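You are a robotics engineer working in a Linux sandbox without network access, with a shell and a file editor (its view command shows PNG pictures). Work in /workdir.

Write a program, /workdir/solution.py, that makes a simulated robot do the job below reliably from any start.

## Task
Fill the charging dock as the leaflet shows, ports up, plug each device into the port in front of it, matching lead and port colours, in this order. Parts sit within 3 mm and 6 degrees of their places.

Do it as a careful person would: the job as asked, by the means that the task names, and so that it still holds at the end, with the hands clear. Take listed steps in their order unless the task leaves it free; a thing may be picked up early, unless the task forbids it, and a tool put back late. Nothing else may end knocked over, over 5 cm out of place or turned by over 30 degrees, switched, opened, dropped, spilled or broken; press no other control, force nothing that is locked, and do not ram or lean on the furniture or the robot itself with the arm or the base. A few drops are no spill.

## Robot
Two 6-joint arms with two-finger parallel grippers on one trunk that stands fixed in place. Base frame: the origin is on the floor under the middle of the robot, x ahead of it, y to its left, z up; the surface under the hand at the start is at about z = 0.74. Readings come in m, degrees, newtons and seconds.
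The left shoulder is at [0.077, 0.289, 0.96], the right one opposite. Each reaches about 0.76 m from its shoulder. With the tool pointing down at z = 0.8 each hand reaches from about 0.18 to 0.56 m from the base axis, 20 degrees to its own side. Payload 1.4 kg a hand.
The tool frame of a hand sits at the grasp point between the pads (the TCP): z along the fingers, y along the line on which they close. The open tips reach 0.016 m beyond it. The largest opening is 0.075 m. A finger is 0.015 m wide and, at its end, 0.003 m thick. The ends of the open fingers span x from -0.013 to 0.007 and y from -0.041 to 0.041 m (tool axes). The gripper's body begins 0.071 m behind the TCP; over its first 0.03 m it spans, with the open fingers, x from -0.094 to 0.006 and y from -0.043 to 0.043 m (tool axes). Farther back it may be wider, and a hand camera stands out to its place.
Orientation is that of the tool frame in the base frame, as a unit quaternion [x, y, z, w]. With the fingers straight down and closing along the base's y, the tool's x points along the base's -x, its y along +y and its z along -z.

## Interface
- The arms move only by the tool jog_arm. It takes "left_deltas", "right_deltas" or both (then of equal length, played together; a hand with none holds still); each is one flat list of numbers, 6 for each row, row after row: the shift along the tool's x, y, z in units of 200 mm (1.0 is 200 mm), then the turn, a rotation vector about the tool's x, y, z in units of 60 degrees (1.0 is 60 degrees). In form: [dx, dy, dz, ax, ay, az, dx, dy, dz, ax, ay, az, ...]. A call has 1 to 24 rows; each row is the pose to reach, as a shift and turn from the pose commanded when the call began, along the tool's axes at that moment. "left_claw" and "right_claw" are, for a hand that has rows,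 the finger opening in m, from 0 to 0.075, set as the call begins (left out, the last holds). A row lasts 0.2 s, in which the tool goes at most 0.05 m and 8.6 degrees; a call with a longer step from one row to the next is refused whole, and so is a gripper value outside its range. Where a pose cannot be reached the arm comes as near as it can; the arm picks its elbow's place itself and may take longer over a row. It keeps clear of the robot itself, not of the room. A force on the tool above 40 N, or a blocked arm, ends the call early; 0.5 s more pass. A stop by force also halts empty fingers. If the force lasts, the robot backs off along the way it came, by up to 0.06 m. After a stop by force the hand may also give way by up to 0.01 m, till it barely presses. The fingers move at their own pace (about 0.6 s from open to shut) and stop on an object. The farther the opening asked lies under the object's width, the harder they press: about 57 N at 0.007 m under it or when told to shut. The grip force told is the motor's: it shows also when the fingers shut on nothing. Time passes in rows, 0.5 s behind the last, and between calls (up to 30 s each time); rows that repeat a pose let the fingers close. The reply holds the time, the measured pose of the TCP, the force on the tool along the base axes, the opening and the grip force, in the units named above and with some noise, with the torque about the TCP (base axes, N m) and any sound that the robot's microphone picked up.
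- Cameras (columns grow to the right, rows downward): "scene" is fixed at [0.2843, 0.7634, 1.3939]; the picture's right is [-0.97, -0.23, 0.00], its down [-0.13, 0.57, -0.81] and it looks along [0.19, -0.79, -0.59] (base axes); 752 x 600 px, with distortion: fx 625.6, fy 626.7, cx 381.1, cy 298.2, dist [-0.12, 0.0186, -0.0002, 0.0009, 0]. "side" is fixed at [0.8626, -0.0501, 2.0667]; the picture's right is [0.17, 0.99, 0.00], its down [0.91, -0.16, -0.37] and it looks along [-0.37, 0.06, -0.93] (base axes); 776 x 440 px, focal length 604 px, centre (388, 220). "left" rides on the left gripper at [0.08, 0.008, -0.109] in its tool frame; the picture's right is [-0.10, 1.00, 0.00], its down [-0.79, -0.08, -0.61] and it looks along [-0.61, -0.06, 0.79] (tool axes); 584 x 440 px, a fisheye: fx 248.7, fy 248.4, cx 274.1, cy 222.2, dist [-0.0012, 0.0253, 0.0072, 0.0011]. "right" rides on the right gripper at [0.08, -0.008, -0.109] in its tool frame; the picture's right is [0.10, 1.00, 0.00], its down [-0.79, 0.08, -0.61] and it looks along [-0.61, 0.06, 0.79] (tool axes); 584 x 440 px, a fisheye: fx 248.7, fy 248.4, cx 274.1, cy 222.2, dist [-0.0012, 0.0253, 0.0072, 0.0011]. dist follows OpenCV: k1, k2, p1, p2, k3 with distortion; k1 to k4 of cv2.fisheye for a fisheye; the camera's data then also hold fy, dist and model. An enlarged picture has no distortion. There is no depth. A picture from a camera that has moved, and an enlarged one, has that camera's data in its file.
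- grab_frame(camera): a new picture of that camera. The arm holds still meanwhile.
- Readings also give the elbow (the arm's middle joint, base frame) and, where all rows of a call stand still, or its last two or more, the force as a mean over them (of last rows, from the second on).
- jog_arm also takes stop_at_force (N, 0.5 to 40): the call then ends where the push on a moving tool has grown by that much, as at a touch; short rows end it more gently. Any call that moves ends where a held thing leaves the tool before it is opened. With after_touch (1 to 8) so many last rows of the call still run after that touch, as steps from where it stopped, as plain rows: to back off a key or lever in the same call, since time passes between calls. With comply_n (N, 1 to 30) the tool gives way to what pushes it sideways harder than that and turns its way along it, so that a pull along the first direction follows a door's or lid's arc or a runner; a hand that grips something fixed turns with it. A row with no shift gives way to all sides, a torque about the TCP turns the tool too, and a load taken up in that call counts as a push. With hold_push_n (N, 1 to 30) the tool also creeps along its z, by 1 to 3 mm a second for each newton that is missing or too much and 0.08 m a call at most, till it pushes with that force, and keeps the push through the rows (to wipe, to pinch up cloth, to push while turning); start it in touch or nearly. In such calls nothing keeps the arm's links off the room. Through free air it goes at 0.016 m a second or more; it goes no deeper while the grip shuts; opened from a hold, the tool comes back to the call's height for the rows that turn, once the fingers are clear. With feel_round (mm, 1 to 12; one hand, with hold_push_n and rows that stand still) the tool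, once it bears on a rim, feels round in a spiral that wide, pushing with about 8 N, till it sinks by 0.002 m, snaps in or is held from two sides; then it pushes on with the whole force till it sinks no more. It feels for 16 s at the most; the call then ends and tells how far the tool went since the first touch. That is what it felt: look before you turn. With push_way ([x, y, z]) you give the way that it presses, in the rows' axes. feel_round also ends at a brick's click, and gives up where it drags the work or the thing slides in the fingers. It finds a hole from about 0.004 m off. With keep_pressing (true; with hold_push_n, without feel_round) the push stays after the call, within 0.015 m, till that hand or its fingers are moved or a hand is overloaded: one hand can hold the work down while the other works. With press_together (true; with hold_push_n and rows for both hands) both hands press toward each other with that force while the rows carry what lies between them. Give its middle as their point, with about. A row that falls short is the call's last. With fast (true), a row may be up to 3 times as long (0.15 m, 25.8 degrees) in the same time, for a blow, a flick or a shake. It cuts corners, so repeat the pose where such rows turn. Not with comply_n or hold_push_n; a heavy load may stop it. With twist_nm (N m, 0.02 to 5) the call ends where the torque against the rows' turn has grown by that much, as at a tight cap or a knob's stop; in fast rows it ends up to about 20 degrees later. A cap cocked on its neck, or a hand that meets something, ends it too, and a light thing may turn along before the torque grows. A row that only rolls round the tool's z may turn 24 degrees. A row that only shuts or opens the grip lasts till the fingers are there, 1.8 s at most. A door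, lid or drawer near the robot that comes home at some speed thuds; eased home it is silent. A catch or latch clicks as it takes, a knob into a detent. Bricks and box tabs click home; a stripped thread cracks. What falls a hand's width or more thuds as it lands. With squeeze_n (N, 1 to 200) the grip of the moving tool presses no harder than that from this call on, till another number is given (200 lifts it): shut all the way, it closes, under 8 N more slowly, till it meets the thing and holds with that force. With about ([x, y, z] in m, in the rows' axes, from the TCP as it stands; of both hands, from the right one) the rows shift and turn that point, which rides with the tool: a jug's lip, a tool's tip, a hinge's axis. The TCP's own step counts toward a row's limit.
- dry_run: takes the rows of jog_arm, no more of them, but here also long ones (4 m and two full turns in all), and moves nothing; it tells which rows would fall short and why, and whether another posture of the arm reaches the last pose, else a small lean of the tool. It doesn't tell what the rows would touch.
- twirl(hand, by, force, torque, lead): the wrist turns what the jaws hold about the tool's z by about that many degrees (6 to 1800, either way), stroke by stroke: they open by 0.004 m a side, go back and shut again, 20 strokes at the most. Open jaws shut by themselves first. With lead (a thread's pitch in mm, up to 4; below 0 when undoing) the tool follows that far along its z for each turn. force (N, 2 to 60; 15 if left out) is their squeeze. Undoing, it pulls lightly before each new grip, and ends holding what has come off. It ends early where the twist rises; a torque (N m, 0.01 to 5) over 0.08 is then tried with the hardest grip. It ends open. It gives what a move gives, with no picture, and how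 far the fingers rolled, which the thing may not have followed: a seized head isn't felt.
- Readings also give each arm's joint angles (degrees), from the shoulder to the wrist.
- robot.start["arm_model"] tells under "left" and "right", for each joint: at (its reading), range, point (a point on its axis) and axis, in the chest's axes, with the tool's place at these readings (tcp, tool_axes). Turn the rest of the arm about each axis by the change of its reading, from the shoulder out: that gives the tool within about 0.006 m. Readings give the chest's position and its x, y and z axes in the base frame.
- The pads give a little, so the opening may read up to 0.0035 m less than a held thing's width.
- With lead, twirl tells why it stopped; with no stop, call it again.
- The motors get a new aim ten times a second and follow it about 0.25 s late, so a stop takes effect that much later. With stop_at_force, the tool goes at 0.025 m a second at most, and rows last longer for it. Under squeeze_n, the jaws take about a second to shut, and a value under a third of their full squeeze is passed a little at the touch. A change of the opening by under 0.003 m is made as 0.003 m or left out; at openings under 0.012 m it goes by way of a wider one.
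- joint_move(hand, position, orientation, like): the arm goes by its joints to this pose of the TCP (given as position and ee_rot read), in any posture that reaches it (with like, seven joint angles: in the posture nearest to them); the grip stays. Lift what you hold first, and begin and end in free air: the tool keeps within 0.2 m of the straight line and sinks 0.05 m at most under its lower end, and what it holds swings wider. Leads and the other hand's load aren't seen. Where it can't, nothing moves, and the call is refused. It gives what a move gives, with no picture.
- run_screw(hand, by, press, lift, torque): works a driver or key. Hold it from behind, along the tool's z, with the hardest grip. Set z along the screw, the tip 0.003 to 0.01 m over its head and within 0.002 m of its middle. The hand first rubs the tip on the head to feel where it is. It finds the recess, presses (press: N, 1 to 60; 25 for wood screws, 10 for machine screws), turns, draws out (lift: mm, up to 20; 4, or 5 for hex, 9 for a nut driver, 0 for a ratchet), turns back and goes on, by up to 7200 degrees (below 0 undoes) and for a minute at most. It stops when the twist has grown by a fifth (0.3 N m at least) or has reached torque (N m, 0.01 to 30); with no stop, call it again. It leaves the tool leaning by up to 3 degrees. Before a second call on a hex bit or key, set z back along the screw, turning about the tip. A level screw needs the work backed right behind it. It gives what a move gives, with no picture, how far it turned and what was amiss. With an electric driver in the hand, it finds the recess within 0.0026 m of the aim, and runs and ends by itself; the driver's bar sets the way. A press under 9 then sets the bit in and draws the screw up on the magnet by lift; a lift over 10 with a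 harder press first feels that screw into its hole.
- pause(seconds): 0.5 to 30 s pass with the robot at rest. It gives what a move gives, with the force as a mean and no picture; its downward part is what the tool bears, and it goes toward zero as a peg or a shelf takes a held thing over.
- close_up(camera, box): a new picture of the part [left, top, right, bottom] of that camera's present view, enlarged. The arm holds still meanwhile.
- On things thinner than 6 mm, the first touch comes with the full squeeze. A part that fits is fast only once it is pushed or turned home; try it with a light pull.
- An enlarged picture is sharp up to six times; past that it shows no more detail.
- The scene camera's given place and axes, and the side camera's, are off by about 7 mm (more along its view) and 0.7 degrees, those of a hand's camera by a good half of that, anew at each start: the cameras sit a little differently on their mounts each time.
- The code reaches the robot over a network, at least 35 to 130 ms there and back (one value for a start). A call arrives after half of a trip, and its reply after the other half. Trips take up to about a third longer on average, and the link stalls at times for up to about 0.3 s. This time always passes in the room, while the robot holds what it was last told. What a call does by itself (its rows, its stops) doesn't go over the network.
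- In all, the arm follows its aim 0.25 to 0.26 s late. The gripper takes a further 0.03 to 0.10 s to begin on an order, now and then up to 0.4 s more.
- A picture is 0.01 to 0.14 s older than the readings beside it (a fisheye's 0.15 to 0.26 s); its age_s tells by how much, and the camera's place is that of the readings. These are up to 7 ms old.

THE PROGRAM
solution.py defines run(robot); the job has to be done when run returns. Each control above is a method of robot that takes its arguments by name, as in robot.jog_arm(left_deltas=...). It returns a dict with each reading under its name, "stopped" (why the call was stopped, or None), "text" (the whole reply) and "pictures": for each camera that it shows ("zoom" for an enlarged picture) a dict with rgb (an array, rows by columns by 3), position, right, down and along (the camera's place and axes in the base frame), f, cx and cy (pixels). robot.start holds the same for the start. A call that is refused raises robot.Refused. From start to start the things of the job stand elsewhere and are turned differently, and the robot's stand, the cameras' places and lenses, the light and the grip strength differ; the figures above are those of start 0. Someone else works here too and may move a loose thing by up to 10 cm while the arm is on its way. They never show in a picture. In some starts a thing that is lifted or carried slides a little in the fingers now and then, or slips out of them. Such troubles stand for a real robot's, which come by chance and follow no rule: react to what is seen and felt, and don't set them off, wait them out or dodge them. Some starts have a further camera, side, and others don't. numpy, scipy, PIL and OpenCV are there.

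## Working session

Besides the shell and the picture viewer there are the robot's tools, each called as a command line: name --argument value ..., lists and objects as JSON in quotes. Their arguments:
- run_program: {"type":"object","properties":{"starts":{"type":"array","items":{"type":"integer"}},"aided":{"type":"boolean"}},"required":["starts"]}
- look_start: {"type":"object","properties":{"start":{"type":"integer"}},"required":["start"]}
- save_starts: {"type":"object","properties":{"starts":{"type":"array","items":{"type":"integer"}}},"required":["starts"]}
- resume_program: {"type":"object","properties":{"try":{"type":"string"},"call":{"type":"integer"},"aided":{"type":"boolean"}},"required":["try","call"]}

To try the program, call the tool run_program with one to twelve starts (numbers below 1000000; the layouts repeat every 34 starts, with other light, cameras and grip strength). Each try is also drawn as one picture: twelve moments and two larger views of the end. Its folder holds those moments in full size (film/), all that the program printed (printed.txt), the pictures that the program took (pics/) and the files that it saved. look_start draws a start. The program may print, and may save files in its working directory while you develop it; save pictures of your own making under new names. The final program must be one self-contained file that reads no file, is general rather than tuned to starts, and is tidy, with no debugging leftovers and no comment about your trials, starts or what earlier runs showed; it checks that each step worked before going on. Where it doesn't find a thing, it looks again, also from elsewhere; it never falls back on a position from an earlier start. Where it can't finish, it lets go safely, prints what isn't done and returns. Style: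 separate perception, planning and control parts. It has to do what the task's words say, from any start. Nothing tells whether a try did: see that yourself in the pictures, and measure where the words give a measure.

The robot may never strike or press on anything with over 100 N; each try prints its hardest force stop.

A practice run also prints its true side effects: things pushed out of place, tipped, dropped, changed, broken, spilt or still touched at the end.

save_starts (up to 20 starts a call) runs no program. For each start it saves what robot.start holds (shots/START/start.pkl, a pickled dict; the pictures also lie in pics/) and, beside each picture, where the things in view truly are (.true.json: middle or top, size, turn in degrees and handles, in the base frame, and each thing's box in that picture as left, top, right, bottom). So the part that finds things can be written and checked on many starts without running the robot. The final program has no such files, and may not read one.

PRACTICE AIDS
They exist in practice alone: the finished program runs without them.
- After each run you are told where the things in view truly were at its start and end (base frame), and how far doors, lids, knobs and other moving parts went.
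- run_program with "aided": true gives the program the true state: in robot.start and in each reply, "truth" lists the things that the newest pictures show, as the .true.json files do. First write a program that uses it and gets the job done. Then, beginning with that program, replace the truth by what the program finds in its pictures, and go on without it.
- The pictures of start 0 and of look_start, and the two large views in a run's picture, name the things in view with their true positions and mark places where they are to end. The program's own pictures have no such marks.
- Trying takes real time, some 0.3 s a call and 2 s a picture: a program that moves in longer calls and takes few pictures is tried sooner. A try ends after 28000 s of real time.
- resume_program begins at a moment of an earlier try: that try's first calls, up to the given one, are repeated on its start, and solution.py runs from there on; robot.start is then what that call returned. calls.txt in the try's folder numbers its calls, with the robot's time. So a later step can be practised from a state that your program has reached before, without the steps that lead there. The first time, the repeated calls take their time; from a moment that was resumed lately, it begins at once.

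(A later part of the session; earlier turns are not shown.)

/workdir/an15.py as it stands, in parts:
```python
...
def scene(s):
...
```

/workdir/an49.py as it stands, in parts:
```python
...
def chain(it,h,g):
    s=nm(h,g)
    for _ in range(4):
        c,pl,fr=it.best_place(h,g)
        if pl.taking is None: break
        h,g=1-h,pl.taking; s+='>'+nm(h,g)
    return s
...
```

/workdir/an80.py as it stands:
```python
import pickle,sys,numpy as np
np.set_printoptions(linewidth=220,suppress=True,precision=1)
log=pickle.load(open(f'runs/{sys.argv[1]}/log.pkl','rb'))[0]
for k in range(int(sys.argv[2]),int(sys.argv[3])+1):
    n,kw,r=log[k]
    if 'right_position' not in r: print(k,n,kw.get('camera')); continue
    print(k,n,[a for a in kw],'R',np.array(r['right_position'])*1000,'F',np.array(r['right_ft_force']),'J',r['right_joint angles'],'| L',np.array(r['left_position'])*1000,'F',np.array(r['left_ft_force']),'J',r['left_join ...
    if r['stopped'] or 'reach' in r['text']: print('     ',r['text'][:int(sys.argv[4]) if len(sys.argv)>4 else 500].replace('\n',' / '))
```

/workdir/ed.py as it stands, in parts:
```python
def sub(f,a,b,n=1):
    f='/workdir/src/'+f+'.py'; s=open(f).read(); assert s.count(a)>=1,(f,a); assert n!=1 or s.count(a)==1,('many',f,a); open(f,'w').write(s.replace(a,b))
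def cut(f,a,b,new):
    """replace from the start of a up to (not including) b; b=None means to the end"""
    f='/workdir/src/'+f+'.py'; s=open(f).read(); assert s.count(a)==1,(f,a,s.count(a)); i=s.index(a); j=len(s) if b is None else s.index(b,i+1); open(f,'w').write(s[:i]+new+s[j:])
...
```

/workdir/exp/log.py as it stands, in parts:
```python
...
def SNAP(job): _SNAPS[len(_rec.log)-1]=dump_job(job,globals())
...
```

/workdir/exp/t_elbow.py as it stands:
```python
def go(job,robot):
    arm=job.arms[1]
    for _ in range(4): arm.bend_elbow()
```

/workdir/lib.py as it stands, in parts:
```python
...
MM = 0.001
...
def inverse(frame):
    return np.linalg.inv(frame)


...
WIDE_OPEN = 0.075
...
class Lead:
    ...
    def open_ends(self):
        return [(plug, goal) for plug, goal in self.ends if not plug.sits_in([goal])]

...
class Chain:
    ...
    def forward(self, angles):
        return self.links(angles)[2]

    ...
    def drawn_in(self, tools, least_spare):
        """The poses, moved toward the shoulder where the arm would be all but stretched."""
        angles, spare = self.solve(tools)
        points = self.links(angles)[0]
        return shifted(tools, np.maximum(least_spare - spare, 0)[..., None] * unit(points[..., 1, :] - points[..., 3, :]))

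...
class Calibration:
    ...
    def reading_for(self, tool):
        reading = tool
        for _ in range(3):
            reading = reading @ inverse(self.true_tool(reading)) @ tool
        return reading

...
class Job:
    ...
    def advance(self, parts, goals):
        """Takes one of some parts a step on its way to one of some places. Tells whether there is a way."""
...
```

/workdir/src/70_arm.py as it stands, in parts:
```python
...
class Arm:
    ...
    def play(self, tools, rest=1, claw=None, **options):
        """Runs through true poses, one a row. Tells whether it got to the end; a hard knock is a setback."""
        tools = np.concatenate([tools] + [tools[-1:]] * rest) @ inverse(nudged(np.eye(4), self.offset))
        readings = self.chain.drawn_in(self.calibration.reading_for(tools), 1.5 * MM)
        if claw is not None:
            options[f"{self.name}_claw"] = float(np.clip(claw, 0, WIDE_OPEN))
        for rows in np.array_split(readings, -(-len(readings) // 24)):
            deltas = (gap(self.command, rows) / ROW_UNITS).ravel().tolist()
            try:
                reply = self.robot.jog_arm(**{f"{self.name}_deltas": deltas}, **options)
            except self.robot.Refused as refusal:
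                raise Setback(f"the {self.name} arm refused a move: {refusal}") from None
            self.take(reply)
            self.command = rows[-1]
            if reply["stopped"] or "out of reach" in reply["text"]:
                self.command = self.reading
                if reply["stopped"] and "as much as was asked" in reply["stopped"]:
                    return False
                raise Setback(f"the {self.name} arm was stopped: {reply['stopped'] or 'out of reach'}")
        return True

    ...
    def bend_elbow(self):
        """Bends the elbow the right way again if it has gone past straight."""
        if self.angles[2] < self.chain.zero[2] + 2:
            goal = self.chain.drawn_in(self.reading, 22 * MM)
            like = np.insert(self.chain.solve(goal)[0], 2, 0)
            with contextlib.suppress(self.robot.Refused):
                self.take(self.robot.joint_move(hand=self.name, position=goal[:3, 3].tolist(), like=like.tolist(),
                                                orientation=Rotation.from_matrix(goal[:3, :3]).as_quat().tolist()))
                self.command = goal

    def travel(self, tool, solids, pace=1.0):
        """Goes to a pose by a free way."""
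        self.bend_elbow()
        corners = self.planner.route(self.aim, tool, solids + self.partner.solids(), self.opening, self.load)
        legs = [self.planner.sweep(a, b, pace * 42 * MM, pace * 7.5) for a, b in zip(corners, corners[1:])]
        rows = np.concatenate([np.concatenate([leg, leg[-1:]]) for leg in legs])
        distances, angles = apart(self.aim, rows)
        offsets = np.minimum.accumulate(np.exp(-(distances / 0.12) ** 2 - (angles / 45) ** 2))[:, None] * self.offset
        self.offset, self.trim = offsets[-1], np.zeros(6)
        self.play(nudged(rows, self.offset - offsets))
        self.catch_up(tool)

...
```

```bash
cd /workdir && cat src/54_plan.py src/00_head.py; cat build.py res.py an89.py
```

```text
# ======================================================================
# Planning: keeping clear
# ======================================================================

PAD = np.array([0, 0, 8 * MM])


@dataclass
class Load:
    """What a hand carries: points in the tool frame, a length of lead that hangs down, and where a lead is tied."""
    points: np.ndarray
    hanging: float = 0.0
    tether: np.ndarray = None
    leash: float = 0.0

    def spare(self, tools):
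        """How much farther from its tether the hand could go."""
        return np.inf if self.tether is None else self.leash - np.linalg.norm(tools[..., :3, 3] - self.tether, axis=-1)


NO_LOAD = Load(np.zeros((0, 3)))


def hand_spheres(openings):
    """Centres and radii of spheres that cover the hand at one or more openings, with least to spare at the fingertips."""
    groups = []
    for z, opening in itertools.product((15.5, 11, 6, 0, -6, -12, -19, -27, -35, -44, -53, -62, -71), np.ravel(openings)):
        points = np.vstack(finger_section(z, opening, 3 + int((16 - z) / 12)))
        groups.append((points / MM, np.clip((10 - z) / 12, 0, 5)))
    groups += [(lattice((-80, -56, -32, -8), (-36, -12, 12, 36), [-86]), 22), (lattice([-44], [0], (-120, -150, -185)), 40),
               (lattice(range(0, 80, 13), (-5, 5), [-118]), 10), (lattice([87], (-9, 9), [-118]), 19)]
    return (np.vstack([points for points, _ in groups]) * MM,
            np.concatenate([np.full(len(points), radius) for points, radius in groups]) * MM)


class Planner:
    """Tests poses of one arm against the things around it and finds ways between them.

    `mishaps` are the poses in which the arm has had a setback.
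    """

    MARGIN = 16 * MM
    EFFORT = np.array([1.0, 0.8, 0.6, 0.5, 0.5, 0.35])
    EXIT_SLOPES = np.array([0.15, 0.5, 0.15])

    def __init__(self, chain, calibration):
        self.chain, self.calibration = chain, calibration
        self.random, self.mishaps = np.random.default_rng(0), []

    def slack(self, tools):
        return self.chain.slack(self.calibration.reading_for(tools))

    def reluctance(self, tools):
        """A fee for poses like those of earlier mishaps."""
        gaps = (apart(mishap, tools) for mishap in self.mishaps)
        return sum((3.0 * (distance < 0.05) * (angle < 20) for distance, angle in gaps), np.zeros(tools.shape[:-2]))

    def toward(self, start, goal):
        """As much of the short way from one pose to another as is within reach. The turn is given up before the shift."""
        start, goal = start @ pose(PAD), goal @ pose(PAD)
        shares = np.repeat([(1, 1), (1, 0.6), (1, 0.3), (1, 0), (0.5, 0), (0, 0)], 3, 1)
        tools = nudged(start, shares * gap(start, goal)) @ pose(-PAD)
        return tools[np.minimum(self.slack(tools), 3).argmax()]

    def solids(self, tool, opening):
        """The arm's links, its wrist and then its gripper at a pose."""
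        joints, axes, _ = self.calibration.bent(self.calibration.posture(self.calibration.reading_for(tool)))
        crossing = (tool @ self.chain.crossing)[:3]
        bones = [*joints[:4], crossing, crossing + 0.055 * self.chain.side * axes[4]]
        rods = [Solid.rod(start, end, 0.09) for start, end in zip(bones, bones[1:])]
        return rods + [solid.placed(tool) for solid in [*WRIST_SOLIDS, *gripper_solids(opening)]]

    def rooms(self, tools, obstacles, opening, load=NO_LOAD):
        """How far the arm and its load stay from the table and the solids, from the canopies and from the end of the leash."""
        hand, radii = hand_spheres(opening)
        joints, axes, _ = self.chain.links(self.chain.solve(tools)[0])
        forearm = joints[:, 2:3] + np.linspace(0.4, 1, 4)[:, None] * (joints[:, 3:4] - joints[:, 2:3])
        motor = (tools @ self.chain.crossing)[:, None, :3] + 0.06 * self.chain.side * axes[:, 4:5]
        lead = tools[:, None, :3, 3] - np.arange(load.hanging - 0.025, 0, -0.02)[:, None] * Z
        centres = np.concatenate([apply(tools, np.vstack([hand, load.points])), forearm, motor, lead], 1)
        radii = np.r_[radii, np.zeros(len(load.points)), np.full(5, 0.047), np.full(lead.shape[1], 0.025)]
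        radii = np.broadcast_to(radii, centres.shape[:2])
        hard, soft = centres[..., 2] - TABLE_Z - radii, np.full(radii.shape, np.inf)
        for obstacle in obstacles:
            low, high = obstacle.corners.min(0), obstacle.corners.max(0)
            near = np.maximum(low - centres, centres - high).max(-1) < radii + 2 * self.MARGIN
            room = soft if isinstance(obstacle, Canopy) else hard
            room[near] = np.minimum(room[near], obstacle.distance(centres[near]) - radii[near])
        return np.minimum(np.broadcast_arrays(hard.min(1), soft.min(1), load.spare(tools)), 2 * self.MARGIN).T

    def clearance(self, tools, obstacles, opening, load=NO_LOAD):
        return self.rooms(tools, obstacles, opening, load).min(1)

    def sweep(self, start, goal, step, degrees):
        """Tool poses on the straight way between two sets of joint angles, without the first."""
        coarse = self.chain.forward(np.linspace(start, goal, 13))
        distance, angle = apart(coarse[:-1], coarse[1:])
        count = int(12 * max(distance.max() / step, angle.max() / degrees)) + 1
        return self.chain.forward(np.linspace(start, goal, count + 1)[1:])

    def route(self, start, goal, obstacles, opening, load=NO_LOAD):
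        """Joint angles of the corners of a free way between two tool poses. It brushes cords only if it has to."""
        if self.slack(goal) < 0 or load.spare(goal) < -0.04:
            raise Setback("a pose is out of reach")
        solids = [obstacle for obstacle in obstacles if isinstance(obstacle, Solid)]
        for heeded, scatter in ((obstacles, 0.6), (obstacles, 1.0), (solids, 0.6), (solids, 1.0), (solids, 1.5), (solids, 1.5)):
            corners = self.find_way(np.array([start, goal]), scatter, heeded, opening, load)
            if corners is not None:
                if heeded is solids and len(solids) < len(obstacles): print("  BRUSH", start[:3, 3] * 1000, goal[:3, 3] * 1000)
                return corners
        raise Setback("no free way for the arm")

    def find_way(self, ends, scatter, *setting):
        """The shortest way between two poses, by some random stopovers, on which the room grows as it leaves either end."""
        tight, end_slack = self.rooms(ends, *setting)[:, None], self.slack(ends).min()

        def free(a, b):
            tools = self.sweep(a, b, 12 * MM, 4.0)
            reach = np.array([distance + 0.002 * angle for distance, angle in (apart(end, tools) for end in ends)])
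            needed = np.minimum(self.MARGIN, np.min(tight + self.EXIT_SLOPES * reach[..., None], 0)) - np.array([1.5, 8, 8]) * MM
            return self.slack(tools).min() > min(1.0, end_slack - 0.5) and np.all(self.rooms(tools, *setting) > needed)

        nodes = self.chain.solve(ends)[0]
        if free(*nodes):
            return nodes
        nodes = np.vstack([nodes, self.stopovers(ends, scatter, *setting)])
        cost = np.linalg.norm((nodes[:, None] - nodes) * self.EFFORT, axis=-1) + 8.0
        cost[0, 1] = cost[1, 0] = 0
        known = set()
        for _ in range(120):
            lengths, before = dijkstra(cost, indices=1, return_predecessors=True)
            if np.isinf(lengths[0]):
                break
            path = [0]
            while path[-1] != 1:
                path.append(before[path[-1]])
            for a, b in zip(path, path[1:]):
                if (a, b) not in known and not free(nodes[a], nodes[b]):
                    cost[a, b] = cost[b, a] = 0
                    break
                known.add((a, b))
            else:
                return nodes[path]
        return None

    def stopovers(self, ends, scatter, *setting):
        """Free postures above both ends of a way and around its middle."""
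        lifts = lattice((0, -0.03, -0.07, -0.12), [0], (0.025, 0.05, 0.09, 0.14, 0.2))
        above = np.concatenate([shifted(end, lifts) for end in ends])
        a, b = self.chain.solve(ends)[0]
        angles = a + self.random.random((300, 1)) * (b - a)
        angles += scatter * (self.random.normal(size=(300, 6)) * (8, 12, 14, 18, 10, 18) + (0, -10, 0, -8, 0, 0))
        tools = np.concatenate([above, self.chain.forward(np.clip(angles, *self.chain.limits.T))])
        tools = tools[self.slack(tools) > 3]
        return self.chain.solve(tools[self.clearance(tools, *setting) > self.MARGIN][:80])[0]

    def viewpoints(self, target, distances, solids, opening, elevation):
        """Free tool poses from which the camera looks down on a point, ahead of the fingers."""
        count = 2500
        draw = lambda low, high: self.random.uniform(low, high, count)
        bearing = heading(target - self.chain.root)
        rotations = turn(Z, bearing) @ turn(X, draw(-30, 30)) @ hand_rotation(draw(-85, 85) - 0.4 * bearing, draw(-20, 55))
        sights = dot(rotations, (turn(-Y, draw(-2, 22)) @ Z)[:, None])
        eyes = target - sights * draw(*distances)[:, None]
        tools = pose(eyes - rotations @ self.calibration.mount[:3, 3], rotations)
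        tools = tools[(self.slack(tools) > 7) & (-sights[:, 2] > np.sin(np.radians(elevation)))][:400]
        return tools[self.clearance(tools, solids, opening) > self.MARGIN] if len(tools) else tools
"""Fill the charging dock as its leaflet shows and plug every device in."""
import contextlib
from dataclasses import dataclass, replace
import itertools
import time

import cv2
import numpy as np
from scipy import ndimage
from scipy.sparse.csgraph import dijkstra
from scipy.spatial import ConvexHull
from scipy.spatial.transform import Rotation

MM = 0.001
TABLE_Z = 0.74
X, Y, Z = np.eye(3)


class Setback(Exception):
    """A step did not go as planned; the job takes stock and tries again."""


# ======================================================================
# Geometry. A frame is a 4 x 4 matrix; most helpers also take stacks of them.
# ======================================================================

def unit(v):
    v = np.asarray(v, float)
    return v / np.maximum(np.linalg.norm(v, axis=-1, keepdims=True), 1e-12)


def dot(a, b):
    return np.sum(a * b, axis=-1)


def cross_matrix(vector):
    return np.cross(np.eye(3), np.asarray(vector, float)[..., None, :])


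def spin(vector):
    """Rotation matrix of a rotation vector in radians."""
    angle, cross = np.linalg.norm(vector, axis=-1)[..., None, None] / np.pi, cross_matrix(vector)
    return np.eye(3) + np.sinc(angle) * cross + 0.5 * np.sinc(angle / 2) ** 2 * cross @ cross


def turn(axis, degrees):
    return spin(np.radians(degrees)[..., None] * np.asarray(axis, float))


def pose(position=(0, 0, 0), rotation=np.eye(3)):
    frame = np.zeros(np.broadcast_shapes(np.shape(position)[:-1], np.shape(rotation)[:-2]) + (4, 4))
    frame[..., :3, :3], frame[..., :3, 3], frame[..., 3, 3] = rotation, position, 1
    return frame


def inverse(frame):
    return np.linalg.inv(frame)


def apply(frame, points):
    """Points carried by one frame; a stack of frames gives a stack of point sets."""
    shift = frame[:3, 3] if frame.ndim == 2 else frame[..., None, :3, 3]
    return np.asarray(points, float) @ frame[..., :3, :3].swapaxes(-1, -2) + shift


def shifted(frame, shift):
    """The frame moved along the axes that it is given in."""
    return pose(frame[..., :3, 3] + shift, frame[..., :3, :3])


def nudged(frame, step):
    """The frame shifted and turned about its own axes by a 6-vector."""
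    return frame @ pose(step[..., :3], spin(step[..., 3:]))


def gap(frame, other):
    """The 6-vector that nudges one frame onto the other."""
    relative = inverse(frame) @ other
    return np.concatenate([relative[..., :3, 3], Rotation.from_matrix(relative[..., :3, :3]).as_rotvec()], -1)


def apart(frame, other):
    """Distance in metres and angle in degrees between two frames."""
    step = gap(frame, other)
    return np.linalg.norm(step[..., :3], axis=-1), np.degrees(np.linalg.norm(step[..., 3:], axis=-1))


def adjoint(frame):
    """Carries a 6-vector from a frame's own axes to the axes that the frame is given in."""
    rotation = frame[:3, :3]
    return np.block([[rotation, cross_matrix(frame[:3, 3]) @ rotation], [np.zeros((3, 3)), rotation]])


def line(start, goal, step=10 * MM, degrees=4.0):
    """Frames on the straight way from one frame to another, without the first."""
    distance, angle = apart(start, goal)
    count = int(max(distance / step, angle / degrees)) + 1
    return nudged(start, np.arange(1, count + 1)[:, None] / count * gap(start, goal))


def flat_pose(x, y, z, yaw):
    return pose((x, y, z), turn(Z, yaw))


def yaw_of(frame):
    return heading(frame[:3, 0])


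def heading(vector):
    return np.degrees(np.arctan2(vector[..., 1], vector[..., 0]))


def wrap(degrees, period=360.0):
    return (degrees + period / 2) % period - period / 2


def spreads(shift_mm, turn_degrees):
    """Standard deviations of a 6-vector."""
    return np.r_[np.broadcast_to(shift_mm, 3) * MM, np.radians(np.broadcast_to(turn_degrees, 3))]


def lattice(xs, ys, zs):
    return np.array(list(itertools.product(xs, ys, zs)), float)


CUBE = lattice(*[(-0.5, 0.5)] * 3)


class Solid:
    """A convex body, given by its corners and the planes of its faces."""

    def __init__(self, corners, normals, offsets):
        self.corners, self.normals, self.offsets = corners, normals, offsets

    @staticmethod
    def box(frame, size):
        size = np.asarray(size, float)
        return Solid(CUBE * size, np.vstack([np.eye(3), -np.eye(3)]), np.tile(size / 2, 2)).placed(frame)

    @staticmethod
    def rod(start, end, width):
        along = unit(end - start)
        across = unit(np.cross(along, np.eye(3)[np.abs(along).argmin()]))
        frame = pose((start + end) / 2, np.c_[across, np.cross(along, across), along])
        return Solid.box(frame, (width, width, np.linalg.norm(end - start) + width))

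    @staticmethod
    def hull(corners):
        planes = np.unique(ConvexHull(corners).equations.round(6), axis=0)
        return Solid(corners, planes[:, :3], -planes[:, 3])

    def placed(self, frame):
        normals = self.normals @ frame[:3, :3].T
        return Solid(apply(frame, self.corners), normals, self.offsets + normals @ frame[:3, 3])

    def distance(self, points):
        """How far points lie outside a box; below zero inside."""
        heights = points @ self.normals.T - self.offsets
        return np.linalg.norm(np.maximum(heights, 0), axis=-1) + np.minimum(heights.max(-1), 0)

    def entry(self, eye, points, margin=0.0):
        """At what share of the way from the eye to each point the body, grown by a margin, begins."""
        height = eye @ self.normals.T - self.offsets - margin
        rate = (points - eye) @ self.normals.T
        crossing = -height / np.where(np.abs(rate) < 1e-12, 1e-12, rate)
        enter = np.maximum(np.where(rate < 0, crossing, 0).max(-1), 0)
        return np.where(enter < np.where(rate >= 0, crossing, np.inf).min(-1), enter, np.inf)


def in_sight(eye, points, solids, margin=MM):
    seen = np.ones(points.shape[:-1], bool)
    for solid in solids:
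        seen &= solid.entry(eye, points, margin) >= 1
    return seen
import glob,sys
src=''.join(open(f).read() for f in sorted(glob.glob('/workdir/src/*.py')))
open('/workdir/lib.py','w').write(src.rstrip('\n')+'\n')
extra=''.join('\n\n'+open(f).read() for f in sys.argv[1:])
open('/workdir/solution.py','w').write(src.rstrip('\n')+'\n'+extra)
"""res.py RUN INDEX [script]: builds solution.py to go on from the last snapshot at or before my log index; prints the call to resume at."""
import sys,glob,pickle,os,re
run,idx=sys.argv[1],int(sys.argv[2]); d=glob.glob(f'/workdir/runs/{run}')[0]
sn=pickle.load(open(d+'/snaps.pkl','rb')); k=max(c for c in sn if c<=idx)
m=re.search(r'^_BASE=(\d+)',open(d+'/solution.py').read(),re.M); base=int(m[1]) if m else 0
script=open(sys.argv[3]).read() if len(sys.argv)>3 else 'def go(job,robot): job.do()\n'
open('/workdir/exp/_resume.py','w').write(open('/workdir/exp/snap.py').read()+f'\n_BASE={base+k}\n_STATE={sn[k]!r}\n'+script+'''
def run(robot):
    job=load_job(_STATE,robot,globals())
    for a in job.arms:
        if not hasattr(a,'angles'): a.angles=np.array(robot.start.get(a.name+'_joint angles',[90]*7))[JOINTS]
        if not isinstance(a.load,Load): a.load=Load(a.load)
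        if not hasattr(a,'partner'): a.partner,a.snapped=job.arms[a is job.arms[0]],False
        if not hasattr(a,'heard'):
            a.heard=set()
            for p in job.scene.plugs: p.snapped=bool(p.depth)
            for l in job.scene.leads:
                if l.handled: l.haunt=l.port.frame[:3,3]*(1,1,0)+(-0.1,-0.1,TABLE_Z)
    if job.scene.bare.shape!=job.scene.cells.shape[:2]: job.scene.bare=np.zeros(job.scene.cells.shape[:2],bool)
    job.began=time.monotonic(); go(job,robot)
''')
os.system('python3 /workdir/build.py /workdir/exp/_resume.py /workdir/exp/log.py'); print(os.path.basename(d),'index',k,'call',base+k, 'snaps',sorted(sn))
import pickle,numpy as np,sys,glob
log=pickle.load(open(glob.glob(f'runs/{sys.argv[1]}_*')[0]+'/log.pkl','rb'))[0]
for k in range(len(log)):
    n,kw,r=log[k]
    if 'right_joint angles' in r: print(k,n,np.round(kw.get('like',[]),1),r['right_joint angles'],r['right_position'],r['right_ft_force'],r['t'],(r['stopped'] or '')[:90])
    else: print(k,n,r.get('refused'))
```

```bash
cd /workdir && python3 an89.py 042 | head -24; python3 an80.py 036_start80 690 722 2>&1 | cut -c1-220 | head -50
```

```text
0 start [] [34.5, 72.7, 0.0, 2.8, 83.7, 55.0, -27.4] [0.4577, 0.0691, 0.9371] [24.6, 11.1, 13.2] 1265.5 stopped in row 3 (right hand): the force on the tool passed its limit at 40 N (the reading
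1 joint_move [ 34.5  60.3   0.   28.1  70.8  55.  -27.4] [34.6, 73.1, 0.0, 3.2, 84.5, 55.0, -27.4] [0.4539, 0.067, 0.9311] [-1.8, -1.1, -3.4] 1266.9 stopped (right hand): the force on the tool passed its limit at 40 N (the readings are fro
2 jog_arm [] [32.1, 73.8, 0.0, 3.0, 83.2, 53.6, -32.1] [0.4744, 0.0541, 0.9265] [22.2, 9.4, 12.1] 1268.1 
3 jog_arm [] [32.1, 73.8, 0.0, 3.0, 83.2, 53.6, -32.1] [0.4745, 0.0541, 0.9268] [16.1, 6.1, 7.5] 1269.5 
4 close_up None
5 joint_move [ 32.1  61.6   0.   28.1  70.4  53.6 -32.1] [32.1, 74.5, 0.0, 3.0, 84.2, 53.6, -32.2] [0.4707, 0.0517, 0.9195] [14.4, 5.7, 6.6] 1271.9 stopped (right hand): the force on the tool passed its limit at 40 N (the readings are fro
6 jog_arm [] [31.9, 76.2, 0.0, 3.1, 86.7, 54.1, -29.9] [0.4613, 0.0438, 0.9033] [11.4, 4.8, 4.3] 1274.4 stopped in row 2 (right hand): the force on the tool passed its limit at 40 N (the reading
7 joint_move [ 31.9  64.    0.   28.1  74.   54.1 -29.9] [31.9, 77.5, 0.0, 3.1, 88.4, 54.1, -29.9] [0.4544, 0.0398, 0.8911] [12.4, 5.1, 4.6] 1276.1 stopped (right hand): the force on the tool passed its limit at 40 N (the readings are fro
8 jog_arm [] [31.4, 77.2, 0.0, 5.7, 87.4, 53.9, -30.8] [0.4567, 0.0356, 0.8837] [3.8, 1.3, 3.1] 1277.5 stopped in row 2 (right hand): the force on the tool passed its limit at 40 N (the reading
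9 jog_arm [] [31.4, 78.1, 0.0, 3.8, 88.5, 53.9, -30.7] [0.4558, 0.0353, 0.884] [3.3, 0.9, 1.2] 1279.0 
10 close_up None
11 joint_move [ 31.4  66.2   0.   28.1  76.1  53.9 -30.8] [31.3, 78.1, 0.0, 3.7, 88.7, 53.9, -30.8] [0.4552, 0.0341, 0.8841] [-2.5, -0.3, -0.2] 1281.0 
12 jog_arm [] [27.0, 42.4, 0.0, 67.9, 70.2, 61.6, 16.9] [0.3795, -0.0359, 0.9121] [4.6, 1.6, 0.0] 1284.9 
13 jog_arm [] [20.9, 52.7, 0.0, 94.4, 60.9, 62.7, 43.3] [0.2916, -0.1012, 0.778] [-0.5, -0.2, 1.3] 1287.9 
14 jog_arm [] [20.6, 55.9, 0.0, 93.5, 61.1, 60.3, 43.3] [0.2877, -0.0984, 0.7687] [5.5, -3.4, 13.5] 1290.1 
15 jog_arm [] [20.9, 56.6, 0.0, 93.5, 60.1, 61.1, 43.3] [0.2874, -0.099, 0.762] [2.7, -0.1, 5.3] 1291.8 
16 jog_arm [] [20.9, 51.5, 0.0, 94.2, 62.5, 62.6, 43.3] [0.2922, -0.1008, 0.7879] [2.6, -0.3, -1.8] 1293.6 
17 jog_arm [] [14.5, 40.2, 0.0, 93.5, 63.6, 64.5, 48.5] [0.3434, -0.1219, 0.8442] [-1.1, -0.7, -1.8] 1295.2 
18 close_up None
19 jog_arm [] [58.7, 20.1, 0.0, 91.4, 79.1, 123.4, 105.4] [0.2787, -0.0482, 0.94] [0.0, 0.9, -1.7] 1298.6 
20 close_up None
21 jog_arm [] [58.5, -19.1, 0.0, 144.6, 20.9, 92.7, -33.0] [0.2279, -0.0871, 0.8963] [0.7, 2.6, 1.3] 1304.2 
22 close_up None
23 jog_arm [] [45.7, 19.0, 0.0, 102.2, 48.6, 86.1, -53.9] [0.3316, -0.0563, 0.8909] [-2.8, -1.3, -0.3] 1307.6 
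690 close_up right
691 jog_arm ['right_deltas'] R [386.5 -93.3 865.9] F [-2.  -2.  -0.5] J [36.6, 31.2, 0.0, 90.3, 63.3, 114.2, 101.4] | L [247.1 513.2 992.1] F [1.3 2.2 0.5] J [-47.5, 4.7, 0.0, 96.1, 71.8, 87.3, -18.5]
692 close_up right
693 jog_arm ['right_deltas'] R [ 447.1 -211.9  858.7] F [-4.2 -0.1 -0.6] J [-2.0, 48.9, 0.0, 72.5, 73.4, 66.4, 59.9] | L [247.1 513.2 992.1] F [2.1 1.3 0.8] J [-47.5, 4.7, 0.0, 96.1, 71.8, 87.3, -18.5]
694 close_up right
695 jog_arm ['right_deltas'] R [470.9 -68.6 876. ] F [-6.4 -1.3 -0.4] J [18.2, 57.5, 0.0, 48.2, 80.2, 72.2, 77.4] | L [247.1 513.2 992.1] F [2.5 1.8 1. ] J [-47.4, 4.7, 0.0, 96.1, 71.8, 87.3, -18.5]
696 close_up right
697 jog_arm ['right_deltas'] R [422.9 -34.2 871.8] F [ 3.2  1.8 -0.9] J [33.6, 35.2, 0.0, 83.1, 43.5, 84.9, 7.7] | L [247.1 513.2 992.1] F [1.9 2.9 1.5] J [-47.5, 4.7, 0.0, 96.1, 71.8, 87.3, -18.5]
698 jog_arm ['right_deltas'] R [378.6   9.2 834.7] F [ 2.2  2.7 -1.3] J [46.9, 27.2, 0.0, 108.4, 15.6, 86.9, -43.7] | L [247.1 513.2 992.1] F [1.5 2.2 1. ] J [-47.5, 4.7, 0.0, 96.1, 71.8, 87.3, -18.5]
699 close_up right
700 jog_arm ['right_deltas'] R [405.6  19.1 951.1] F [-4.2 -4.6 -1.7] J [45.7, 36.4, 0.0, 63.0, 65.5, 85.4, -58.9] | L [247.1 513.2 992.1] F [1.9 1.2 0.5] J [-47.5, 4.7, 0.0, 96.1, 71.8, 87.3, -18.5]
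701 close_up right
702 jog_arm ['right_deltas'] R [464.   -8.8 886.3] F [3.3 2.9 1.6] J [37.6, 53.7, 0.0, 46.7, 75.3, 110.0, 83.5] | L [247.1 513.2 992.1] F [2.1 1.9 0.2] J [-47.5, 4.7, 0.0, 96.1, 71.8, 87.3, -18.5]
703 close_up right
704 jog_arm ['right_deltas', 'right_claw'] R [464.6  -9.4 885.7] F [4.4 3.4 1.3] J [37.6, 53.6, 0.0, 46.9, 75.3, 110.2, 83.9] | L [247.1 513.2 992.1] F [1.5 1.1 1.1] J [-47.5, 4.7, 0.0, 96.1, 71.8, 87.3, -18.5]
705 jog_arm ['right_deltas'] R [426.1  -2.9 809. ] F [6.1 4.2 0.4] J [39.3, 65.9, 0.0, 41.9, 71.5, 90.3, -1.7] | L [247.1 513.2 992.1] F [2.5 1.7 0.8] J [-47.5, 4.7, 0.0, 96.1, 71.8, 87.3, -18.5]
706 close_up right
707 jog_arm ['right_deltas'] R [423.2  -0.4 798.6] F [-1.3 -2.3  1.3] J [40.2, 80.3, 0.0, 16.3, 87.1, 90.3, -5.7] | L [247.1 513.2 992.1] F [1.8 1.6 0.8] J [-47.5, 4.7, 0.0, 96.1, 71.8, 87.3, -18.5]
708 jog_arm ['right_deltas'] R [422.1  -0.5 776. ] F [-6.7 -6.2  1. ] J [40.2, 78.5, 0.0, 25.4, 80.4, 90.3, -5.9] | L [247.  513.2 992.1] F [2.2 3.  0.2] J [-47.5, 4.7, 0.0, 96.1, 71.8, 87.3, -18.5]
709 jog_arm ['right_deltas'] R [423.8  -0.6 776.4] F [-2.2 -2.3  0.9] J [40.3, 81.9, 0.0, 18.4, 84.1, 90.6, -6.2] | L [247.1 513.2 992.1] F [1.6 2.2 0.7] J [-47.5, 4.7, 0.0, 96.1, 71.8, 87.3, -18.5]
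710 jog_arm ['right_deltas'] R [422.6  -1.4 769.8] F [0.5 0.7 1.1] J [40.3, 81.6, 0.0, 20.7, 82.5, 90.6, -6.1] | L [247.1 513.2 992.1] F [2.1 2.1 2.2] J [-47.5, 4.7, 0.0, 96.1, 71.8, 87.3, -18.5]
711 jog_arm ['right_deltas', 'right_claw'] R [422.4  -1.5 769.6] F [1.3 0.5 1.6] J [40.3, 81.6, 0.0, 20.7, 82.5, 90.6, -6.2] | L [247.1 513.2 992.1] F [2.1 2.1 1. ] J [-47.5, 4.7, 0.0, 96.1, 71.8, 87.3, -18.5]
712 jog_arm ['right_deltas'] R [422.3  -2.  792.4] F [-0.2 -0.3 -1.5] J [40.2, 82.3, 0.0, 13.9, 88.3, 90.6, -6.2] | L [247.1 513.2 992.1] F [1.8 2.2 1.1] J [-47.5, 4.7, 0.0, 96.1, 71.8, 87.3, -18.5]
713 close_up right
714 jog_arm ['right_deltas'] R [464.6  81.3 956.2] F [10.5  6.   5.9] J [35.3, 70.9, 0.0, 2.7, 80.6, 54.5, -31.6] | L [247.3 513.3 992.1] F [-1.4 -2.1 -0.9] J [-47.4, 4.7, 0.0, 96.0, 71.8, 87.3, -18.5]
      t: 1260.7 / left_position: [0.2473, 0.5133, 0.9921] / left_ee_rot: [-0.247, 0.966, 0.017, 0.068] / left_ft_force: [-1.4, -2.1, -0.9] / left_moment: [0.02, -0.04, -0.03] / left_width: 0.0469 / left_finger_force: 0.1
715 jog_arm ['right_deltas', 'right_claw'] R [464.5  81.4 956. ] F [12.1  5.7  7.2] J [35.3, 70.9, 0.0, 2.8, 80.6, 54.6, -31.6] | L [247.4 513.3 992.1] F [-0.3 -1.7 -1.5] J [-47.4, 4.7, 0.0, 96.0, 71.8, 87.3, -18.5]
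716 close_up right
717 jog_arm ['right_deltas'] R [457.7  69.  937.2] F [23.9 11.6 13.6] J [34.5, 72.7, 0.0, 2.8, 83.7, 55.0, -27.4] | L [247.6 513.4 992.2] F [-1.6 -2.7 -1.1] J [-47.4, 4.8, 0.0, 95.9, 71.8, 87.3, -18.5]
      t: 1265.5 / left_position: [0.2476, 0.5134, 0.9922] / left_ee_rot: [-0.247, 0.966, 0.017, 0.068] / left_ft_force: [-1.6, -2.7, -1.1] / left_moment: [0.0, -0.02, -0.04] / left_width: 0.0469 / left_finger_force: 0.1 
718 jog_arm ['right_deltas'] R [473.6  57.1 931.2] F [-2.  -0.4 -2.8] J [32.4, 73.2, 0.0, 3.3, 82.7, 53.6, -31.6] | L [247.6 513.1 992.4] F [-2.  -1.9 -1.7] J [-47.4, 4.8, 0.0, 95.9, 71.8, 87.3, -18.5]
      t: 1266.6 / left_position: [0.2476, 0.5131, 0.9924] / left_ee_rot: [-0.247, 0.966, 0.017, 0.068] / left_ft_force: [-2.0, -1.9, -1.7] / left_moment: [0.0, -0.03, -0.01] / left_width: 0.0469 / left_finger_force: 0.1 
719 jog_arm ['right_deltas', 'right_claw'] R [473.5  57.2 930.9] F [-1.7 -1.2 -1. ] J [32.4, 73.2, 0.0, 3.4, 82.7, 53.6, -31.7] | L [247.5 513.2 992.4] F [-1.1 -0.5 -0.2] J [-47.4, 4.7, 0.0, 96.0, 71.8, 87.3, -18.6]
720 close_up right
721 jog_arm ['right_deltas'] R [467.6  49.8 922.8] F [3.1 2.  1.5] J [32.0, 74.0, 0.0, 3.2, 84.6, 54.3, -27.6] | L [247.5 513.2 992.4] F [-1.7 -0.5 -0.3] J [-47.4, 4.7, 0.0, 96.0, 71.8, 87.3, -18.6]
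      t: 1270.9 / left_position: [0.2475, 0.5132, 0.9924] / left_ee_rot: [-0.247, 0.966, 0.017, 0.068] / left_ft_force: [-1.7, -0.5, -0.3] / left_moment: [-0.02, 0.01, 0.01] / left_width: 0.0469 / left_finger_force: 0.0 
722 jog_arm ['right_deltas'] R [480.3  38.6 914.8] F [12.2  3.7  4.1] J [30.2, 75.0, 0.0, 3.1, 84.2, 53.3, -31.4] | L [247.6 513.1 992.4] F [-0.2 -0.3 -0.1] J [-47.4, 4.7, 0.0, 96.0, 71.8, 87.3, -18.6]
      t: 1272.1 / left_position: [0.2476, 0.5131, 0.9924] / left_ee_rot: [-0.247, 0.966, 0.017, 0.068] / left_ft_force: [-0.2, -0.3, -0.1] / left_moment: [-0.01, -0.05, -0.01] / left_width: 0.0469 / left_finger_force: 0.
```

```bash
cd /workdir && python3 - <<'E'
from ed import *
sub('70_arm','''        readings = self.chain.drawn_in(self.calibration.reading_for(tools), 1.5 * MM)
        if claw is not None:
            options[f"{self.name}_claw"] = float(np.clip(claw, 0, WIDE_OPEN))
        for rows''','''        if claw is not None:
            options[f"{self.name}_claw"] = float(np.clip(claw, 0, WIDE_OPEN))
        return self.jog(self.chain.drawn_in(self.calibration.reading_for(tools), 1.5 * MM), **options)

    def jog(self, readings, **options):
        """Runs through poses as the motors read them. Tells whether it got to the end; a hard knock is a setback."""
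        for rows''')
sub('70_arm','''"""Runs through true poses, one a row. Tells whether it got to the end; a hard knock is a setback."""''','''"""Runs through true poses, one a row, and never stretches the arm fully."""''')
cut('70_arm','''            goal = self.chain.drawn_in(self.reading, 22 * MM)''','''    def travel(''','''            bends = np.linspace(0, self.chain.zero[2] + 16 - self.angles[2], 16)
            tools = self.chain.forward(self.angles + np.c_[bends] * (0, -0.55, 1, 0, 0, 0))
            self.jog(tools @ inverse(tools[0]) @ self.reading)

''')
E
sed -n 45,95p src/70_arm.py; cat ed.py; python3 res.py 036_start80 717 exp/t_elbow.py | cut -c1-100
```

```text
        """Where the tool would be if nothing held it back."""
        return nudged(self.calibration.true_tool(self.command), self.offset)

    def solids(self):
        return self.planner.solids(self.tool, self.opening)

    def play(self, tools, rest=1, claw=None, **options):
        """Runs through true poses, one a row, and never stretches the arm fully."""
        tools = np.concatenate([tools] + [tools[-1:]] * rest) @ inverse(nudged(np.eye(4), self.offset))
        if claw is not None:
            options[f"{self.name}_claw"] = float(np.clip(claw, 0, WIDE_OPEN))
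        return self.jog(self.chain.drawn_in(self.calibration.reading_for(tools), 1.5 * MM), **options)

    def jog(self, readings, **options):
        """Runs through poses as the motors read them. Tells whether it got to the end; a hard knock is a setback."""
        for rows in np.array_split(readings, -(-len(readings) // 24)):
            deltas = (gap(self.command, rows) / ROW_UNITS).ravel().tolist()
            try:
                reply = self.robot.jog_arm(**{f"{self.name}_deltas": deltas}, **options)
            except self.robot.Refused as refusal:
                raise Setback(f"the {self.name} arm refused a move: {refusal}") from None
            self.take(reply)
            self.command = rows[-1]
            if reply["stopped"] or "out of reach" in reply["text"]:
                self.command = self.reading
                if reply["stopped"] and "as much as was asked" in reply["stopped"]:
                    return False
                raise Setback(f"the {self.name} arm was stopped: {reply['stopped'] or 'out of reach'}")
        return True

    def slide(self, tool, step=12 * MM, **options):
        """Goes straight to a pose."""
        return self.play(line(self.aim, tool, step), **options)

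    def bend_elbow(self):
        """Bends the elbow the right way again if it has gone past straight."""
        if self.angles[2] < self.chain.zero[2] + 2:
            bends = np.linspace(0, self.chain.zero[2] + 16 - self.angles[2], 16)
            tools = self.chain.forward(self.angles + np.c_[bends] * (0, -0.55, 1, 0, 0, 0))
            self.jog(tools @ inverse(tools[0]) @ self.reading)

    def travel(self, tool, solids, pace=1.0):
        """Goes to a pose by a free way."""
        self.bend_elbow()
        corners = self.planner.route(self.aim, tool, solids + self.partner.solids(), self.opening, self.load)
        legs = [self.planner.sweep(a, b, pace * 42 * MM, pace * 7.5) for a, b in zip(corners, corners[1:])]
        rows = np.concatenate([np.concatenate([leg, leg[-1:]]) for leg in legs])
        distances, angles = apart(self.aim, rows)
        offsets = np.minimum.accumulate(np.exp(-(distances / 0.12) ** 2 - (angles / 45) ** 2))[:, None] * self.offset
        self.offset, self.trim = offsets[-1], np.zeros(6)
        self.play(nudged(rows, self.offset - offsets))
def sub(f,a,b,n=1):
    f='/workdir/src/'+f+'.py'; s=open(f).read(); assert s.count(a)>=1,(f,a); assert n!=1 or s.count(a)==1,('many',f,a); open(f,'w').write(s.replace(a,b))
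def cut(f,a,b,new):
    """replace from the start of a up to (not including) b; b=None means to the end"""
    f='/workdir/src/'+f+'.py'; s=open(f).read(); assert s.count(a)==1,(f,a,s.count(a)); i=s.index(a); j=len(s) if b is None else s.index(b,i+1); open(f,'w').write(s[:i]+new+s[j:])
def add(f,new): open('/workdir/src/'+f+'.py','a').write(new)
036_start80 index 717 call 717 snaps [67, 75, 158, 166, 193, 202, 219, 227, 245, 250, 256, 285, 294,
```

resume_program --try "036_start80" --call 717

```text
start 80: the program ran to its end; ended at 1269 s after 1 calls; force stops 1, the hardest at 40 N; side effects: cd red lead c is still touched; picture: runs/046_start80/film.png
truly, at the start (base frame, m): dock divider middle [0.446, 0.276, 0.775], turned -63.0 degrees; dock divider middle [0.462, 0.244, 0.775], turned -63.0 degrees; dock divider middle [0.479, 0.213, 0.775], turned -63.0 degrees; dock divider middle [0.495, 0.181, 0.775], turned -63.0 degrees; dock divider middle [0.512, 0.149, 0.775], turned -63.0 degrees; small phone middle [0.529, 0.117, 0.807], turned -63.0 degrees; big battery pack middle [0.395, -0.125, 0.792], turned 173.0 degrees; slim battery pack middle [0.426, -0.006, 0.786], turned -95.0 degrees; pocket speaker middle [0.654, 0.097, 0.78], turned -177.0 degrees; short red lead middle [0.304, -0.351, 0.742]; wide red plug middle [0.33, -0.253, 0.744], turned -25.0 degrees; narrow red plug middle [0.363, -0.27, 0.744], turned -25.0 degrees; short white lead middle [0.665, -0.399, 0.742]; wide white plug middle [0.712, -0.309, 0.744], turned -39.0 degrees; narrow white plug middle [0.741, -0.334, 0.744], turned -39.0 degrees; short blue lead middle [0.611, -0.324, 0.743]
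truly, at the end (base frame, m): dock divider middle [0.552, -0.044, 0.79], turned -90.0 degrees; dock divider middle [0.552, -0.1, 0.79], turned -90.0 degrees; dock divider middle [0.552, -0.156, 0.79], turned -90.0 degrees; dock divider middle [0.552, -0.212, 0.79], turned -90.0 degrees; dock divider middle [0.552, 0.012, 0.79], turned -90.0 degrees; small phone middle [0.552, -0.016, 0.816], turned -90.0 degrees; big battery pack middle [0.551, -0.072, 0.806], turned 90.0 degrees; slim battery pack middle [0.552, -0.128, 0.8], turned -91.0 degrees; pocket speaker middle [0.552, -0.184, 0.794], turned 90.0 degrees; short red lead middle [0.498, 0.045, 0.898]; wide red plug middle [0.482, -0.016, 0.785], turned 90.0 degrees; narrow red plug middle [0.407, 0.049, 0.93], turned 111.0 degrees; short white lead middle [0.665, -0.399, 0.742]; wide white plug middle [0.712, -0.309, 0.744], turned -39.0 degrees; narrow white plug middle [0.741, -0.334, 0.744], turned -39.0 degrees; short blue lead middle [0.611, -0.324, 0.743]
[1] real 7 cpu 0
```

```bash
cd /workdir && python3 an89.py 046; cat runs/046*/out.txt | tail
```

```text
0 start [] [34.5, 72.7, 0.0, 2.8, 83.7, 55.0, -27.4] [0.4577, 0.0691, 0.9371] [24.6, 11.1, 13.2] 1265.5 stopped in row 3 (right hand): the force on the tool passed its limit at 40 N (the reading
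1 jog_arm [] [34.7, 57.7, 0.0, 29.4, 83.6, 55.1, -27.3] [0.4116, 0.0388, 0.948] [-8.3, -5.8, -2.8] 1269.3 
[1] real 7 cpu 0
```

```bash
cd /workdir && cat exp/t_lead.py; python3 res.py 036_start76 494 exp/t_lead.py | cut -c1-100; awk -F'[][]' '$2>=480 && $2<=600' runs/036_start76/out.txt | grep -v '  home\|  press' | cut -c1-170 | head -70
```

```text
def go(job,robot):
    lead=next(l for l in job.scene.leads if l.open_ends)
    for _ in range(3):
        try:
            job.connect(lead); break
        except Setback as e:
            print('SETBACK',e)
            with contextlib.suppress(Setback): job.recover()
    SNAP(job)
036_start76 index 494 call 494 snaps [68, 75, 94, 102, 121, 129, 155, 164, 189, 197, 215, 224, 243, 
[481]   laid 2.4 22.4
[490]   spot red [ 279.56 -234.57  744.  ]
[494]   plug wide red plug 1.74 [ 209.79 -208.38  744.5 ] [0.8 0.6 0. ] -1.0
[494]   plug narrow red plug 1.72 [ 259.24 -252.53  743.75] [0.77 0.63 0.  ] -1.0
[494] PICK wide red plug 8.1 left [36.56 37.    0.  ] 0.016
[499]   measure wide red plug 0.89 111 1.0 [-0.7   0.06  0.46 -0.07  2.19 -1.06]
[504]   gripped 16.1 16.8 [-2.2  3.3  2.5]
[506]   examine 16.1 [0.72] [ 0.42 -0.02  0.24 -0.08 -0.19 -0.12]
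[506] PUT 0.5 True [430.12 -75.55 767.3 ]
[508]   WATCH 59 35 [ 0.1  -0.85  0.52] -0.37
[511]    anchor 0.71 97 [ 1.33  0.59 -2.37  0.35  0.12  0.3 ]
[511]   gauge wide red plug 1 0.79 89 0.25 [ 0.19  0.06 -0.04  0.03  0.1  -0.04]
[512]    anchor 0.76 74 [-0.65  0.91 -0.37 -0.06 -0.02 -0.  ]
[512]   side 0.76 73 [ 1.81 -0.06 -0.22  0.02  0.83  0.01]
[512]   align [-0.01 -1.42 10.5  -0.67  1.3  -0.45]
[517]    anchor 0.7 103 [-0.6  -1.46 -0.36  0.05 -0.02 -0.19]
[517]   gauge wide red plug 1 0.81 91 0.25 [-0.28  0.   -0.11 -0.04  0.22 -0.01]
[518]    anchor 0.77 84 [-0.62  1.03 -0.44 -0.01  0.01  0.03]
[518]   side 0.94 88 [ 1.24 -0.05 -0.14 -0.04 -0.2   0.02]
[522]   TRY 0 True 1.0 False
[523]   dip [ 3.13 -0.21 10.86 -0.52 -1.34  0.66] [-1.   2.7  5.5]
[532]   down [ 3.64  3.13  8.39  0.52 -1.75  0.88] [ 2.6 -3.7 -1.3] False
[533]   WATCH 97 35 [-0.29 -0.84  0.46] -0.34
[536]    anchor 0.67 100 [ 0.94  0.29 -0.23  0.06  0.05 -0.02]
[536]   gauge wide red plug 1 0.76 85 0.2 [-0.46  0.03  0.09  0.08  0.24  0.02]
[537]    anchor 0.88 142 [-0.36 -0.89  0.71 -0.16 -0.02 -0.18]
[537]   side 0.46 39 [ 1.3  -0.    0.37 -0.08 -1.07  0.01]
[538]    anchor 0.95 114 [ 0.23 -0.28  0.21 -0.01  0.06  0.02]
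[538]   side 0.9 76 [ 0.79 -0.03 -0.13  0.03 -0.3   0.01]
[538]   align [-1.87  1.32  7.94  0.35 -0.31  0.08]
[543]    anchor 0.69 96 [-0.79 -1.08  0.89 -0.07 -0.04 -0.08]
[543]   gauge wide red plug 1 0.83 93 0.25 [-0.59  0.17  0.11  0.22  0.28 -0.04]
[544]    anchor 0.9 166 [-0.46 -1.06  0.87 -0.14 -0.01 -0.16]
[544]   side 0.52 45 [ 1.32 -0.08 -0.25 -0.05 -0.86  0.02]
[546]   TRY 1 True 1.0 False
[547]   dip [-0.11 -0.49  7.96  0.08  0.01 -0.16] [0.5 0.7 1.2]
[557]   down [ 1.69  1.09  0.74  0.67 -0.61  0.22] [ 1.1 -1.  -4.3] True
[567]   spot red [ 323.37 -223.55  751.5 ]
[571]   plug narrow red plug 1.52 [ 320.57 -239.35  743.75] [0.42 0.91 0.  ] -1.0
[571] PICK narrow red plug 14.6 right [ 65.26 -37.    -0.  ] 0.016
[574]   measure narrow red plug 0.83 128 0.98 [ 0.42 -0.05  2.19  0.22  0.39  0.55]
[578]   gripped 11.799999999999999 12.9 [-1.4 -3.2  8.7]
[580]   examine 11.8 [0.67] [ 0.83  0.12 -0.24  0.1  -0.12 -0.01]
[580] PUT 9.0 False [320.    -0.23 930.  ]
[580] PASS right [ 0.36  0.93 -0.1 ] [-3.21  0.   30.03] [ 0.64  0.   -0.77]
[584]   offered 0.83 101 [ 0.85  1.49  0.22 -0.46  0.26  0.07]
[587]   offered 0.8 99 [-0.59 -0.26  0.55 -0.41 -0.14  0.01]
[589]   taken 12.200000000000001 12.9 [ 4.4 -0.4 -0.4]
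[592]   examine 12.2 [0.82] [ 0.1  -0.01 -0.12 -0.12 -0.11  0.05]
[592] PUT 0.6 True [500.12 -75.47 871.5 ]
[596]   WATCH 28 28 [-0.3  -0.85  0.43] -0.33
[599]    socket 0.98 4 [2.49 0.27]
[599]   gauge narrow red plug 1 0.68 73 1.0 [-0.12 -0.08  0.01 -0.24  0.08  0.18]
[600]    socket 0.99 4 [0.63 0.23]
[600]   side 0.76 67 [ 2.04 -0.14 -1.13  0.04  0.77  0.  ]
[600]   align [-0.41 -1.96  5.83  0.04  1.34  0.2 ]
```

```bash
cd /workdir && cat > exp/t_one.py <<'E'
def go(job,robot):
    lead=next(l for l in job.scene.leads if l.open_ends)
    plug,goal=lead.open_ends[0]
    job.advance([plug],[goal])
    SNAP(job)
E
python3 res.py 036_start76 506 exp/t_one.py | cut -c1-60
```

```text
036_start76 index 506 call 506 snaps [68, 75, 94, 102, 121, 
```

resume_program --try "036_start76" --call 506

```text
start 76: the program ran to its end; ended at 956 s after 42 calls; force stops 0; side effects: none; picture: runs/047_start76/film.png
truly, at the start (base frame, m): dock divider middle [0.531, 0.228, 0.775], turned -114.0 degrees; dock divider middle [0.516, 0.195, 0.775], turned -114.0 degrees; dock divider middle [0.502, 0.162, 0.775], turned -114.0 degrees; dock divider middle [0.487, 0.129, 0.775], turned -114.0 degrees; dock divider middle [0.472, 0.096, 0.775], turned -114.0 degrees; small phone middle [0.458, 0.063, 0.807], turned -114.0 degrees; big battery pack middle [0.582, -0.141, 0.792], turned -171.0 degrees; slim battery pack middle [0.373, 0.344, 0.786], turned 105.0 degrees; pocket speaker middle [0.632, -0.07, 0.78], turned -100.0 degrees; short red lead middle [0.336, -0.458, 0.742]; wide red plug middle [0.38, -0.366, 0.744], turned -37.0 degrees; narrow red plug middle [0.41, -0.39, 0.744], turned -37.0 degrees; short white lead middle [0.728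, -0.398, 0.742]; wide white plug middle [0.679, -0.309, 0.744], turned 18.0 degrees; narrow white plug middle [0.715, -0.298, 0.744], turned 18.0 degrees; short blue lead middle [0.635, -0.354, 0.742]
truly, at the end (base frame, m): dock divider middle [0.502, -0.262, 0.79], turned -90.0 degrees; dock divider middle [0.502, -0.206, 0.79], turned -90.0 degrees; dock divider middle [0.502, -0.149, 0.79], turned -90.0 degrees; dock divider middle [0.502, -0.094, 0.79], turned -91.0 degrees; dock divider middle [0.502, -0.038, 0.79], turned -90.0 degrees; small phone middle [0.502, -0.066, 0.816], turned -90.0 degrees; big battery pack middle [0.502, -0.122, 0.806], turned -90.0 degrees; slim battery pack middle [0.502, -0.179, 0.8], turned -90.0 degrees; pocket speaker middle [0.501, -0.234, 0.794], turned -90.0 degrees; short red lead middle [0.399, -0.121, 0.779]; wide red plug middle [0.432, -0.066, 0.785], turned -90.0 degrees; narrow red plug middle [0.323, -0.254, 0.744], turned 148.0 degrees; short white lead middle [0.728, -0.398, 0.742]; wide white plug middle [0.679, -0.309, 0.744], turned 18.0 degrees; narrow white plug middle [0.715, -0.298, 0.744], turned 18.0 degrees; short blue lead middle [0.635, -0.354, 0.742]
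ress 15 0 [-4.26  1.15 -3.75  0.05  0.7  -0.44] [-1.3 -1.7 17.5] set()
[37]   press 20 0 [ -6.51   2.86 -11.36   0.4    1.35  -0.89] [-0.3 -1.6 21.9] {'snap'}
[40]   down [ 0.54  0.18 -0.27  0.06 -0.09  0.29] [-1.2  1.7 -2.3] True
[42] real 98 cpu 4
```

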